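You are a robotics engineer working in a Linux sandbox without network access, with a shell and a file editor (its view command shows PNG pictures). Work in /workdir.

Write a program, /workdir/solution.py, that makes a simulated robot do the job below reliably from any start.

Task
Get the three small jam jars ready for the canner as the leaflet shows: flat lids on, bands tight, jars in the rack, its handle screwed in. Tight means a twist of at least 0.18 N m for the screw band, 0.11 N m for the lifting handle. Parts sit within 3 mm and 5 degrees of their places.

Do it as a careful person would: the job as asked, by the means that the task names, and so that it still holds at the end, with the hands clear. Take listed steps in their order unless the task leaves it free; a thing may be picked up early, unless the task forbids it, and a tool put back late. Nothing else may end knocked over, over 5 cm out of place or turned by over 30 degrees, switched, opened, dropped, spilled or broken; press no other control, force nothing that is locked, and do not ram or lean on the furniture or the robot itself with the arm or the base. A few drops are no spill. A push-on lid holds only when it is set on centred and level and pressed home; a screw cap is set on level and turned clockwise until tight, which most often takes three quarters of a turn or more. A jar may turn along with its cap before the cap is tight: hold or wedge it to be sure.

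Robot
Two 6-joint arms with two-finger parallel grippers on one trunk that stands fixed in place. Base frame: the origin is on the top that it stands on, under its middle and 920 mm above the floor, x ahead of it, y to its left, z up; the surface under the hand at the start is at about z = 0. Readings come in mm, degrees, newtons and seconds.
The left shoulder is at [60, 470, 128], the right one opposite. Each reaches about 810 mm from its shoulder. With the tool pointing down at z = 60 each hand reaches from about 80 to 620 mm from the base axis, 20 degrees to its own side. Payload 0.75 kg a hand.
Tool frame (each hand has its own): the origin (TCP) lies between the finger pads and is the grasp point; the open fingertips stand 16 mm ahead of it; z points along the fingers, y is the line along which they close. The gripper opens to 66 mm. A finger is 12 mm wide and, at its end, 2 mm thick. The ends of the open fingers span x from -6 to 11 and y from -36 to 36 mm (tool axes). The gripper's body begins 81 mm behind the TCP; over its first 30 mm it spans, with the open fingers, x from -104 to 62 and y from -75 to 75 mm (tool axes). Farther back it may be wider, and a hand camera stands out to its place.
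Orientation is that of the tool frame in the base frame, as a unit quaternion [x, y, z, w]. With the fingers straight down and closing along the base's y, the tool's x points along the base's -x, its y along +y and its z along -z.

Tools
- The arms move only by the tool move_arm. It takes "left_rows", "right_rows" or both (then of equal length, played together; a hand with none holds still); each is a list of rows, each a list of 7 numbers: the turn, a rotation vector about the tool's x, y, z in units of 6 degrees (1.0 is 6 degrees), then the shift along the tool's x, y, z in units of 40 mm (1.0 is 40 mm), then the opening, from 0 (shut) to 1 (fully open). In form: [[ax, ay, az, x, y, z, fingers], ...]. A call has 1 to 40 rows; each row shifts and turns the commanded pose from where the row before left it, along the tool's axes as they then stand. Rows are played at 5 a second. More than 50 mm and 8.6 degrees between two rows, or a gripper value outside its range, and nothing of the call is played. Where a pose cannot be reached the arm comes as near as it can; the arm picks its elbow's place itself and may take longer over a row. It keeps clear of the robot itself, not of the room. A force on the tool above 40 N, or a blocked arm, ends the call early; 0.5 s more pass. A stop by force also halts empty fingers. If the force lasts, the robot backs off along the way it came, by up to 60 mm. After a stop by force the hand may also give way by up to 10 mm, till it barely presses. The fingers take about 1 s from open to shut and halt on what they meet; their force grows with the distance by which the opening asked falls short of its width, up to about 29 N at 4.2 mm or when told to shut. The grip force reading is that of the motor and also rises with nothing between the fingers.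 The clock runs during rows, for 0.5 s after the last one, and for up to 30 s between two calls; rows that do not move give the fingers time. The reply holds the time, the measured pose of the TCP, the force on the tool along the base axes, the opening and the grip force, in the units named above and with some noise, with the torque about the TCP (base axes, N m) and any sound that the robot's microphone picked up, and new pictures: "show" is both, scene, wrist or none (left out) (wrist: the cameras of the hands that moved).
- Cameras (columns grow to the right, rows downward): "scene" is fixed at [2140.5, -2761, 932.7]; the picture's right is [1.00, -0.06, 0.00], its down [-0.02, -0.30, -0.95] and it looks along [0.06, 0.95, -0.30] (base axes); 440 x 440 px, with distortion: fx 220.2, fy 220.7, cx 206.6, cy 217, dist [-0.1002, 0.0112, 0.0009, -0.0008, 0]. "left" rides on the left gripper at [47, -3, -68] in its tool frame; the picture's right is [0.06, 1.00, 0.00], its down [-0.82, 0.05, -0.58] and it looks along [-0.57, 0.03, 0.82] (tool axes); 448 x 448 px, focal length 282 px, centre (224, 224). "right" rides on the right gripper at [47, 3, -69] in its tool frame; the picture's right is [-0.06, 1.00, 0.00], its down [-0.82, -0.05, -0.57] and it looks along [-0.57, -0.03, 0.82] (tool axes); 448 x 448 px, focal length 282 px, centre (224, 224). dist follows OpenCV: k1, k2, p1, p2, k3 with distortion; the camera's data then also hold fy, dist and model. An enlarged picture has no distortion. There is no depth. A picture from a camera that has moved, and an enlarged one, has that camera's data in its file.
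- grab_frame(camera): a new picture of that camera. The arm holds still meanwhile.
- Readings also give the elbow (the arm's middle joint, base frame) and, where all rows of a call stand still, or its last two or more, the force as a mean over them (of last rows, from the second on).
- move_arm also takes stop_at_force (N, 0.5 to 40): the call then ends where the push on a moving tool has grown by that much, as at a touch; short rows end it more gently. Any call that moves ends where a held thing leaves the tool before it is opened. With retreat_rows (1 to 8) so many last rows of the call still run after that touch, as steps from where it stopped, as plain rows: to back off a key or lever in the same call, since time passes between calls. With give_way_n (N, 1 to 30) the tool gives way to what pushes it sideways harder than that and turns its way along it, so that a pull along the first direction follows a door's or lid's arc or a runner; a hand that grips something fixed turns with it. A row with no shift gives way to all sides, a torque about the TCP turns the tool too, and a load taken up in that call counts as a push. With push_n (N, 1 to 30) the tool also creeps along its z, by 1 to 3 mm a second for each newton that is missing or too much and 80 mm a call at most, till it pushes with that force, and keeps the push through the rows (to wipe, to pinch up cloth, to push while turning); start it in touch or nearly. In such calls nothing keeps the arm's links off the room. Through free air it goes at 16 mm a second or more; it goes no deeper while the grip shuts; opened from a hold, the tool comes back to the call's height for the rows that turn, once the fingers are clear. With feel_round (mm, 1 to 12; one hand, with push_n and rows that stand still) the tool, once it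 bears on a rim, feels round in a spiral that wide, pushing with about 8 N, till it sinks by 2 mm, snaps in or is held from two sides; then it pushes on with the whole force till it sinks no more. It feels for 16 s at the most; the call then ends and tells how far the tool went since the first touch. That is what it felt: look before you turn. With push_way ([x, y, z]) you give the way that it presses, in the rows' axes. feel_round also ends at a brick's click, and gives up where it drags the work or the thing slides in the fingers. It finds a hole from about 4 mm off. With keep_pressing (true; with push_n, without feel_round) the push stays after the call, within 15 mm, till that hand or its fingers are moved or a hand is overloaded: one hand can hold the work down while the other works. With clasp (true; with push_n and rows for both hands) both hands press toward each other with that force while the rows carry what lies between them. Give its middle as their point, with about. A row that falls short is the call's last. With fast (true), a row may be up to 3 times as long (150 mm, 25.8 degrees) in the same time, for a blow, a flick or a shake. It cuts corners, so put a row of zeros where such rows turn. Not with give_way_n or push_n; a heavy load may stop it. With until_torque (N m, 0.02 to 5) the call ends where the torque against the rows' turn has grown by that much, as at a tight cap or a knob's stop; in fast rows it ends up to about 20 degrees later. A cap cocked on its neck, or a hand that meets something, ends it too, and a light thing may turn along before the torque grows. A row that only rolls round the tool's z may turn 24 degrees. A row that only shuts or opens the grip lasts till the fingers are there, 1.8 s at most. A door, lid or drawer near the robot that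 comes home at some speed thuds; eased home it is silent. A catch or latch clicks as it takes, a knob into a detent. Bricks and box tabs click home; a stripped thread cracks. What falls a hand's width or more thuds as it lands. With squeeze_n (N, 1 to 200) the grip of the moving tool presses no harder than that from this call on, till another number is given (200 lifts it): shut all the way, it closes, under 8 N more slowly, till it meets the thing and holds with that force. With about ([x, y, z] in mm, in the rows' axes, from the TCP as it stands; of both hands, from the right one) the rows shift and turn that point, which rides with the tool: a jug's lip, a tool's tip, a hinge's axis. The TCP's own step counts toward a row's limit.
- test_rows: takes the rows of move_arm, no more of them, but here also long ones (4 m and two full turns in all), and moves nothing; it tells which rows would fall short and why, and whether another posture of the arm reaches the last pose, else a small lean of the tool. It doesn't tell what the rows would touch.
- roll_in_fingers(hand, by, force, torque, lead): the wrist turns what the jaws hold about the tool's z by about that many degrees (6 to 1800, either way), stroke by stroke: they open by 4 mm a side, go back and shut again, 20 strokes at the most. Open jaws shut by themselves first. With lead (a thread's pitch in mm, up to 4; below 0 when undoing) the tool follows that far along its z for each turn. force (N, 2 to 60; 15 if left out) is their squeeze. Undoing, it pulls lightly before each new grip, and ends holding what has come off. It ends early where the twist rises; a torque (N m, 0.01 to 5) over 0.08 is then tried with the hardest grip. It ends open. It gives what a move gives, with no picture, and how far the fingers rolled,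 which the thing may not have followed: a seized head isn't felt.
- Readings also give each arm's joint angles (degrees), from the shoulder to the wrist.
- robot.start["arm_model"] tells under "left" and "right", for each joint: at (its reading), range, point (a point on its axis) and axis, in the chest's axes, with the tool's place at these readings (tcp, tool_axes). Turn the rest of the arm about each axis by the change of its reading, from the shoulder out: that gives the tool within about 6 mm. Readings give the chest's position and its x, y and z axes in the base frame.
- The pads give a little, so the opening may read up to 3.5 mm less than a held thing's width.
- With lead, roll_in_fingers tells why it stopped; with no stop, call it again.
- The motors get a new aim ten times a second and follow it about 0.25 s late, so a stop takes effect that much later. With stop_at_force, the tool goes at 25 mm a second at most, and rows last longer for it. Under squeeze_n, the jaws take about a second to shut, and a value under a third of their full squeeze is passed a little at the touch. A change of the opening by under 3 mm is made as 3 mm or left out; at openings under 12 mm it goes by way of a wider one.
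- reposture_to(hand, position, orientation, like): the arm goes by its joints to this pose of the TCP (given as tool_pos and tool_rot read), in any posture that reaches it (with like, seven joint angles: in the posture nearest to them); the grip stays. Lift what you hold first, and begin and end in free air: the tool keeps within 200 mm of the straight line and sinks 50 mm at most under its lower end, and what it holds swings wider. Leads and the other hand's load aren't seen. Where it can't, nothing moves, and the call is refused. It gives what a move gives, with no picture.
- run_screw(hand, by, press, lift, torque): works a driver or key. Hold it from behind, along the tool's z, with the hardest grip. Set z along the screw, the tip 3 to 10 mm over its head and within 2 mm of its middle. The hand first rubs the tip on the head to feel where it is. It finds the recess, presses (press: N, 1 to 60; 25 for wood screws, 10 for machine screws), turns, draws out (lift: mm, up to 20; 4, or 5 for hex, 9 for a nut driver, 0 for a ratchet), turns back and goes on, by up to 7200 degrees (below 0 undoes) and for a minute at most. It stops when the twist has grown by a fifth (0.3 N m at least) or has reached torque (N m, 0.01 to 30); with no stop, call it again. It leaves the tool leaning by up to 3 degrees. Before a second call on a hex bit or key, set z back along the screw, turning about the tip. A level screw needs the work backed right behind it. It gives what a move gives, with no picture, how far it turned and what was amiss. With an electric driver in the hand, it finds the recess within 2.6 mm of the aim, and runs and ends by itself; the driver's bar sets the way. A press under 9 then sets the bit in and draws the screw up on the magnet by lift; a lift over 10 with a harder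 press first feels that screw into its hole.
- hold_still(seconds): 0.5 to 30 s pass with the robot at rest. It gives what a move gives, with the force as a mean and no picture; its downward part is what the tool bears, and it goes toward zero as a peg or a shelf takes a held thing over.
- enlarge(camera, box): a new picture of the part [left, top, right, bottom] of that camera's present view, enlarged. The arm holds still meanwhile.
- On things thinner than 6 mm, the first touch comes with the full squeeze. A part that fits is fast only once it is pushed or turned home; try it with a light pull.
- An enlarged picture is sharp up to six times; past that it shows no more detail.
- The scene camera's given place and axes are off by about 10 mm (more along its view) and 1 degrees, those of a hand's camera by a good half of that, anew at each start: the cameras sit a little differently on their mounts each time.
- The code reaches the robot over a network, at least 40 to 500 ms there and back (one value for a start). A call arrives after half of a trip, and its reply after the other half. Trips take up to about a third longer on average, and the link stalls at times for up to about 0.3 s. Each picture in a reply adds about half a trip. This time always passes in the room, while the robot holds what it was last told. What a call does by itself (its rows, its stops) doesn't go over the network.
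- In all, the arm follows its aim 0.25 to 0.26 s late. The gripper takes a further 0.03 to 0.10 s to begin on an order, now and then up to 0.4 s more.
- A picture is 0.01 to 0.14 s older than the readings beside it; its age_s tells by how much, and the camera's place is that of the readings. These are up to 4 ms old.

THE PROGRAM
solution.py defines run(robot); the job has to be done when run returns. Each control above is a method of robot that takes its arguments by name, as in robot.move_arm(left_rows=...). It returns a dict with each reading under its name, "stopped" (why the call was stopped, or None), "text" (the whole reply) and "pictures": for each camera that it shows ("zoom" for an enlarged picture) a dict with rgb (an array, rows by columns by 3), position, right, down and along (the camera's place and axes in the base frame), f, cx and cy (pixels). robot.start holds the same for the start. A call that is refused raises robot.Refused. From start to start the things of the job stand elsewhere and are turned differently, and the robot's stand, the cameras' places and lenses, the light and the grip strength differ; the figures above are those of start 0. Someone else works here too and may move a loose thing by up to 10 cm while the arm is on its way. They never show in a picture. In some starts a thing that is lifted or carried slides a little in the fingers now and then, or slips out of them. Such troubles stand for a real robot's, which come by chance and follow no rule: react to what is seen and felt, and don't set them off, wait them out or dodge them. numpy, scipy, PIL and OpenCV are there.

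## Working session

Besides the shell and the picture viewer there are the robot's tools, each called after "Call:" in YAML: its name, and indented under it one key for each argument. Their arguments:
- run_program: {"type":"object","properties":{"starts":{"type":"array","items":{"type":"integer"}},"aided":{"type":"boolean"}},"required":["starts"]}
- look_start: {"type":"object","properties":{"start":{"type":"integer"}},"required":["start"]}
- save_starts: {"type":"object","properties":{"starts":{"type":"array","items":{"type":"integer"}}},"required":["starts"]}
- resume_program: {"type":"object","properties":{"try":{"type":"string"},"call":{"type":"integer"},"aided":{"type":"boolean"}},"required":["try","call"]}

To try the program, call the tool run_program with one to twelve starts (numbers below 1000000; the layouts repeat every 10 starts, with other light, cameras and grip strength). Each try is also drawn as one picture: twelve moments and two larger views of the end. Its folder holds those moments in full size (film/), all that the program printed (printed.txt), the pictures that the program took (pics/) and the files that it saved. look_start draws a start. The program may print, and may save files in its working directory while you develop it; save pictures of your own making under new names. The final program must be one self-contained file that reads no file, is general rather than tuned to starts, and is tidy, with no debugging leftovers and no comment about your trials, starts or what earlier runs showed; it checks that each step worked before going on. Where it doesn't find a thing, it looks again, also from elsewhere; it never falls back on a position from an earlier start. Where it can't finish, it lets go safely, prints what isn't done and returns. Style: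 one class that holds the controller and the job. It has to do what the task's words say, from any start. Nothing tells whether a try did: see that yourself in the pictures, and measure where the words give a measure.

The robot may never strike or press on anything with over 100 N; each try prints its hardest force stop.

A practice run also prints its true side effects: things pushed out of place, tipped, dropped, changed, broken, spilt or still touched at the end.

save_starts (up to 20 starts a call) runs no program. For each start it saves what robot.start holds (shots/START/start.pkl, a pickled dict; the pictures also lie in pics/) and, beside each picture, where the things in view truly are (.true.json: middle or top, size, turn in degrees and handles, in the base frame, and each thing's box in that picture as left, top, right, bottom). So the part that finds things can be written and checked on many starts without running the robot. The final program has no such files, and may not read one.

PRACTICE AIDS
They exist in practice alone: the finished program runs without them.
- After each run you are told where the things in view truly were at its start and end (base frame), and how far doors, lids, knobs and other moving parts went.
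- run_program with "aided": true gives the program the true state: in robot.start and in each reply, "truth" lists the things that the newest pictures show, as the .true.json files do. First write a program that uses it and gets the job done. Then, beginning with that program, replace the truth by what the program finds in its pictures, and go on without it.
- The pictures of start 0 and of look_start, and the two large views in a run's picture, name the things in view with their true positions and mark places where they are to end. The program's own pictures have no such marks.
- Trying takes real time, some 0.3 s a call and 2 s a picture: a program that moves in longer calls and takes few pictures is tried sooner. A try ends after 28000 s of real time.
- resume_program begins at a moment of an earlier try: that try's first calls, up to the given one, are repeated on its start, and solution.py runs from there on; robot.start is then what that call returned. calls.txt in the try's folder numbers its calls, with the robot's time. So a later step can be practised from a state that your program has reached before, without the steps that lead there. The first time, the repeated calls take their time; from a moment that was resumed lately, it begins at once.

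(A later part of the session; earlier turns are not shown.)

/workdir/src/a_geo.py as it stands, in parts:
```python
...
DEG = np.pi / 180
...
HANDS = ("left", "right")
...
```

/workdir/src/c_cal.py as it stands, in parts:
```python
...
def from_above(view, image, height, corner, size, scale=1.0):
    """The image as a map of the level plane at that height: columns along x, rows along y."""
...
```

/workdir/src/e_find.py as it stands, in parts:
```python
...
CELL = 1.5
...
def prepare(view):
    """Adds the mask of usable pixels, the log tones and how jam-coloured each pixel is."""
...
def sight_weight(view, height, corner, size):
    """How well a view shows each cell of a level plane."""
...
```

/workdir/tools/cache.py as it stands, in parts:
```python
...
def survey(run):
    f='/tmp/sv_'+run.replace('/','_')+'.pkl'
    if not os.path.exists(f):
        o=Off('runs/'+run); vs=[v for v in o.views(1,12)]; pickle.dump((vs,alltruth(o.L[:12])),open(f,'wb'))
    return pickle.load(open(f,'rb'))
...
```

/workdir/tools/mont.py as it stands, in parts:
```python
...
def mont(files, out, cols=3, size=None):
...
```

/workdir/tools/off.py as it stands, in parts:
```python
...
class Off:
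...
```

```bash
cd /workdir; cat tools/off.py tools/cache.py tools/det1.py tools/lg.py tools/mont.py; ls runs runs/020_start0 runs/014_start46; cat runs/014_start46/printed.txt | head -20
```

```text
import sys; sys.path.insert(0,'/workdir/tools')
from lg import *
import glob
for f in sorted(glob.glob('/workdir/src/*.py')): exec(compile(open(f).read(),f,'exec'),globals())
np.set_printoptions(precision=2,suppress=True,linewidth=170)
def pic(p):
    q=dict(p); q['rgb']=img(p)[...,::-1]; return q
class Off:
        s.L=L=load(path); st=dict(L[0]); st['pictures']={k:pic(p) for k,p in L[0]['pics'].items()}
        s.c=Canner(SimpleNamespace(start=st,Refused=Exception))
        e=[d['errors'] for d in L if 'errors' in d]
        if e:
            for h in HANDS: s.c.arms[h].errors=e[-1][h]
    def at(s,n):
        d=[x for x in s.L[:n+1] if 'left_tool_pos' in x][-1]; s.c.reply=d
        for h in HANDS: s.c.read(h)
    def view(s,n,h=None):
        d=s.L[n]; s.at(n)
        if 'zoom' in d['pics']: v=s.c.view_of(d['args']['camera'],pic(d['pics']['zoom']))
        else:
            h=h or list(d['pics'])[0]; v=s.c.view_of(h,pic(d['pics'][h]))
        v.n=n; return v
    def views(s,a=0,b=10**6):
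        return [s.view(d['n'],h) for d in s.L if a<=d['n']<b for h in d['pics']]
def circ(c,axis,r,n=90):
    axis=unit(axis); u=unit(np.cross(axis,[.3,1,.1])); w=np.cross(axis,u); t=np.arange(n)*2*np.pi/n
    return np.asarray(c)+r*(np.cos(t)[:,None]*u+np.sin(t)[:,None]*w)
def dots(im,v,P,col=(0,255,0),s=1):
    for p in project(v,P).reshape(-1,2):
        if np.abs(p).max()<5000: cv2.circle(im,(int(round((p[0]+.5)*s-.5)),int(round((p[1]+.5)*s-.5))),0 if s==1 else 1,col,-1)
def bgr(v,s=1): 
    im=np.ascontiguousarray(v.rgb[...,::-1]); return im if s==1 else cv2.resize(im,None,fx=s,fy=s,interpolation=cv2.INTER_CUBIC)
def show_fit(v,kind,F,s=1,txt=''):
    im=bgr(v,s); dots(im,v,outline(SHAPES[kind] if isinstance(kind,str) else kind,F,v.camera[:3,3])[0],s=s); cv2.putText(im,txt,(3,14),0,.5,(0,255,255)); return im
def tilt(F): return F[:2,2]/DEG
from off import *
import os
def survey(run):
    f='/tmp/sv_'+run.replace('/','_')+'.pkl'
    if not os.path.exists(f):
        o=Off('runs/'+run); vs=[v for v in o.views(1,12)]; pickle.dump((vs,alltruth(o.L[:12])),open(f,'wb'))
    return pickle.load(open(f,'rb'))
RUNS=['014_start%d'%s for s in range(40,50)]
KIND={'small jam jar':'jar','flat lid':'lid','screw band':'band','lifting handle':'handle','canning rack':'rack'}
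from cache import *
import time
corner=WORK_AREA[0]; size=tuple(((WORK_AREA[1]-corner)/CELL).astype(int))
ims=[]
for run in sys.argv[1:]:
    vs,T=survey('014_start'+run); t0=time.time()
    for v in vs: prepare(v)
    print('==',run)
    for kind,(radii,top,feet) in RINGS.items():
        M=np.max([ring_map(vs,radii,top+f,corner,size) for f in feet],0)
        tr=[t for t in T if KIND.get(t['name'])==(kind if kind!='cup' else 'rack')]
        out=[]
        for s,x,y in peaks(M,.12,corner)[:7]:
            t=min(T,key=lambda t:np.hypot(t['centre'][0]-x,t['centre'][1]-y)+(1000 if t['name'] not in KIND else 0)); d=np.hypot(t['centre'][0]-x,t['centre'][1]-y)
            ok=KIND[t['name']]==kind and d<18 or kind=='cup' and KIND[t['name']]=='rack' and abs(d-48)<8
            out.append('%.2f%s'%(s,'*' if ok else '('+(KIND[t['name']] if d<60 else '%d,%d'%(x,y))+')'))
        print(kind,*out)
        if len(ims)<6: ims.append(np.repeat(np.clip(M*400,0,255).astype(np.uint8)[...,None],3,2))
    M=jam_map(vs,30,corner,size); 
    if len(ims)<6: ims.append(np.repeat(np.clip(M*255,0,255).astype(np.uint8)[...,None],3,2))
    M=cv2.GaussianBlur(M,(0,0),9); out=[]
    for s,x,y in peaks(M,.2,corner,60)[:6]:
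        t=min(T,key=lambda t:np.hypot(t['centre'][0]-x,t['centre'][1]-y)+(1000 if t['name'] not in KIND else 0)); d=np.hypot(t['centre'][0]-x,t['centre'][1]-y)
        out.append('%.2f(%s %d)'%(s,KIND[t['name']],d))
    print('jam',*out,'t %.1f'%(time.time()-t0))
mont(ims,'../v/a.png',6); im=cv2.imread('../v/a.png'); cv2.imwrite('../v/a.png',cv2.resize(im,None,fx=.7,fy=.7,interpolation=cv2.INTER_AREA))
import pickle, cv2, numpy as np, glob, sys
sys.path.insert(0,'/workdir/tools')
from mont import mont
def load(p):
    if not p.endswith('.pkl'): p=p+'/log.pkl'
    return pickle.load(open(p,'rb'))
def img(pic): return cv2.imdecode(np.frombuffer(pic['rgb'],np.uint8),1)
def alltruth(L):
    out=[]
    for d in L:
        for t in d.get('truth',[]):
            if not any(o['name']==t['name'] and np.allclose(o['centre'],t['centre'],atol=3) for o in out): out.append(t)
    return out
import sys, cv2, numpy as np
def mont(files, out, cols=3, size=None):
    ims=[]
    for f in files:
        im=cv2.imread(f) if isinstance(f,str) else f
        if size: im=cv2.resize(im,(size,size),interpolation=cv2.INTER_AREA if size<im.shape[0] else cv2.INTER_CUBIC)
        im=im.copy()
        if isinstance(f,str): cv2.putText(im,'/'.join(f.split('/')[-3:]).replace('pics/','')[-34:],(3,12),0,0.4,(0,255,255),1)
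        ims.append(im)
    h=max(i.shape[0] for i in ims); w=max(i.shape[1] for i in ims)
    rows=(len(ims)+cols-1)//cols
    M=np.zeros((rows*h,cols*w,3),np.uint8)
    for k,i in enumerate(ims):
        M[k//cols*h:k//cols*h+i.shape[0],k%cols*w:k%cols*w+i.shape[1]]=i
    cv2.imwrite(out,M)
if __name__=='__main__':
    mont(sys.argv[4:],sys.argv[1],int(sys.argv[2]),int(sys.argv[3]) or None)
runs:
002_start1
003_start3
004_start0
005_start10
005_start11
005_start12
005_start13
005_start14
005_start15
005_start16
005_start17
005_start18
005_start19
006_start21
006_start22
006_start28
007_start31
007_start32
007_start38
008_start1
009_start0
010_start0
011_start0
012_start0
013_start0
014_start40
014_start41
014_start42
014_start43
014_start44
014_start45
014_start46
014_start47
014_start48
014_start49
015_start0
016_start0
017_start0
018_start0
019_start0
020_start0

runs/014_start46:
calls.txt
film
film.png
log.pkl
pics
printed.txt
solution.py

runs/020_start0:
calls.txt
film
film.png
log.pkl
pics
printed.txt
solution.py
```

View /workdir/start0/pics/000_right.png

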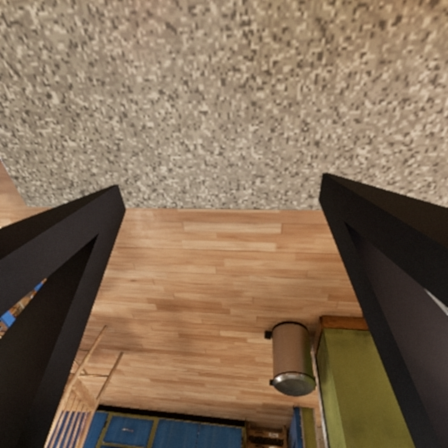

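```bash
cd /workdir/tools; cat > ortho.py <<'E'
from cache import *
ims=[]
for run in sys.argv[1:]:
    vs,T=survey('014_start'+run)
    corner=np.array([-150.,-560]); size=(470,750); tot=0; w=1e-4
    for v in vs:
        prepare(v); wt=sight_weight(v,10,corner,size)**6
        tot=tot+wt[...,None]*from_above(v,v.rgb,10,corner,size,CELL); w=w+wt[...,None]*1.0+0
    im=np.ascontiguousarray((tot/w).astype(np.uint8)[::-1,:,::-1]); ims.append(im)
mont(ims,'../v/a.png',3)
E
python3 ortho.py 46 45 49
```

```text
(no output)
```

View /workdir/v/a.png

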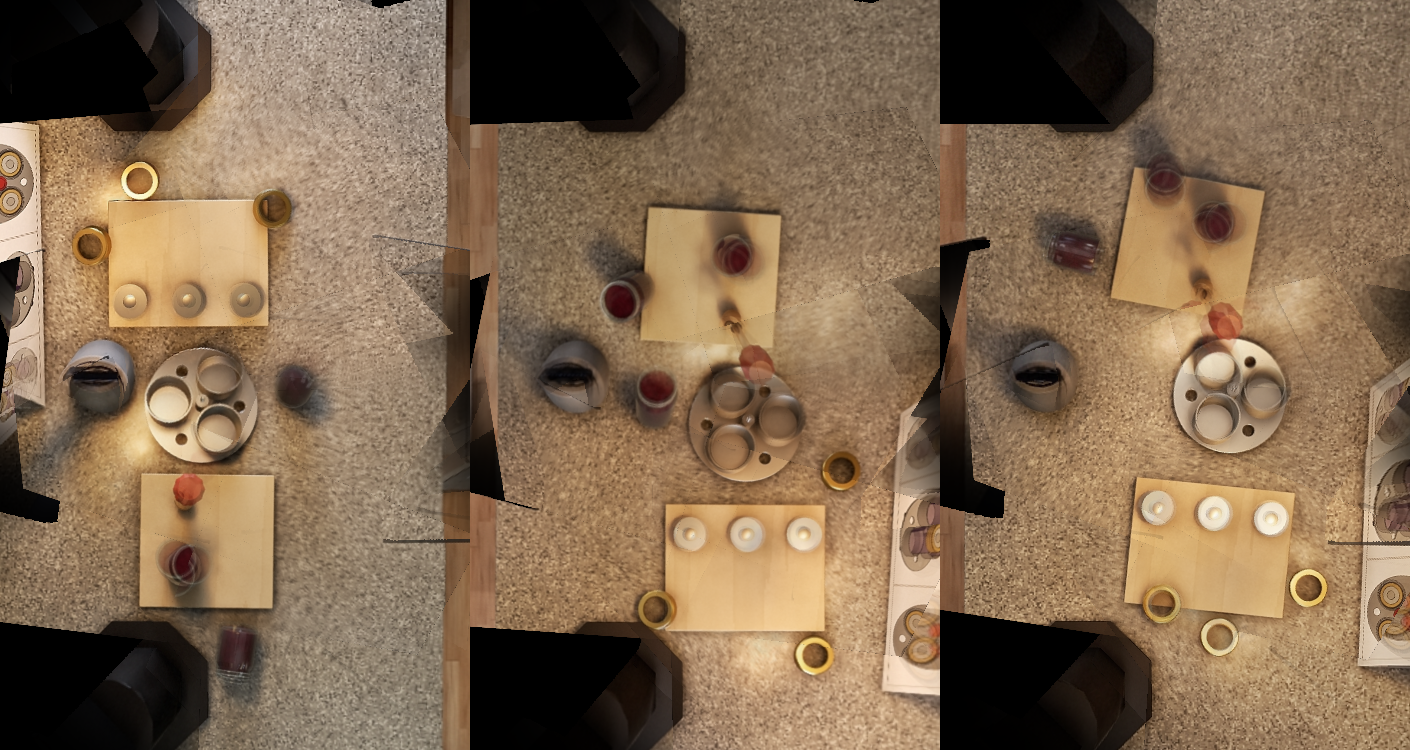

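```bash
cd /workdir/tools; cat > t4.py <<'E'
from cache import *
o=Off('runs/014_start46')
E
sed -i "s#Off('runs#Off('../runs#" t4.py; cat >> t4.py <<'E'
for h in HANDS:
    a=o.c.arms[h]; print(h,a.limits.T/DEG,a.at/DEG,a.points,a.axes,a.errors[:6]/DEG,sep='\n')
ims=[]
for run in ['46','45','49','43','41','47']:
    vs,T=survey('014_start'+run)
    corner=np.array([-150.,-600]); size=(480,800); tot=0; w=0.02
    for v in vs:
        prepare(v); wt=sight_weight(v,5,corner,size)**2
        g=v.tones.mean(2); e=np.abs(cv2.GaussianBlur(g,(0,0),.8)-cv2.GaussianBlur(g,(0,0),2.5))
        e=cv2.medianBlur(np.clip(e*2000,0,255).astype(np.uint8),9).astype(np.float32); e/=np.percentile(e[v.free>0],70)
        tot=tot+wt*from_above(v,np.minimum(e,1),5,corner,size,CELL); w=w+wt
    M=tot/w
    im=np.repeat((M*255).astype(np.uint8)[::-1,:,None],3,2); im[(cv2.GaussianBlur(M,(0,0),1.5)<.45)[::-1],2]=200; ims.append(cv2.resize(im,None,fx=.55,fy=.55,interpolation=cv2.INTER_AREA))
mont(ims,'../v/a.png',6)
E
python3 t4.py
```

```text
left
[[-175. -104.    2. -175. -105. -175.]
 [ 175.   70.  178.  175.  126.  175.]]
[27.75 -7.22 91.27 -0.07 96.44 27.59]
[[ 60.  470.   80.2]
 [ 60.  470.  128.2]
 [ 78.9 460.1 433.3]
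 [254.9 367.4 454.1]
 [343.  321.1 464.5]
 [342.2 321.7 359.7]]
[[ 0.    0.   -1.  ]
 [ 0.47  0.88  0.  ]
 [ 0.47  0.88  0.  ]
 [-0.88  0.46 -0.1 ]
 [ 0.47  0.89  0.  ]
 [ 0.01 -0.    1.  ]]
[ 0.03  0.08  0.42  0.77 -1.63  0.52]
right
[[-175. -104.    2. -175. -105. -175.]
 [ 175.   70.  178.  175.  126.  175.]]
[ 0.02 -3.75 88.48 -0.09 95.9  -0.27]
[[  60.  -470.    80.2]
 [  60.  -470.   128.2]
 [  99.8 -470.   431.5]
 [ 299.  -469.9  449.8]
 [ 398.5 -469.9  459. ]
 [ 397.4 -470.   354.3]]
[[ 0.    0.    1.  ]
 [-0.    1.    0.  ]
 [-0.    1.    0.  ]
 [ 1.    0.    0.09]
 [-0.    1.   -0.  ]
 [-0.01 -0.   -1.  ]]
[-0.46 -0.4  -0.    0.69  0.13  1.61]
```

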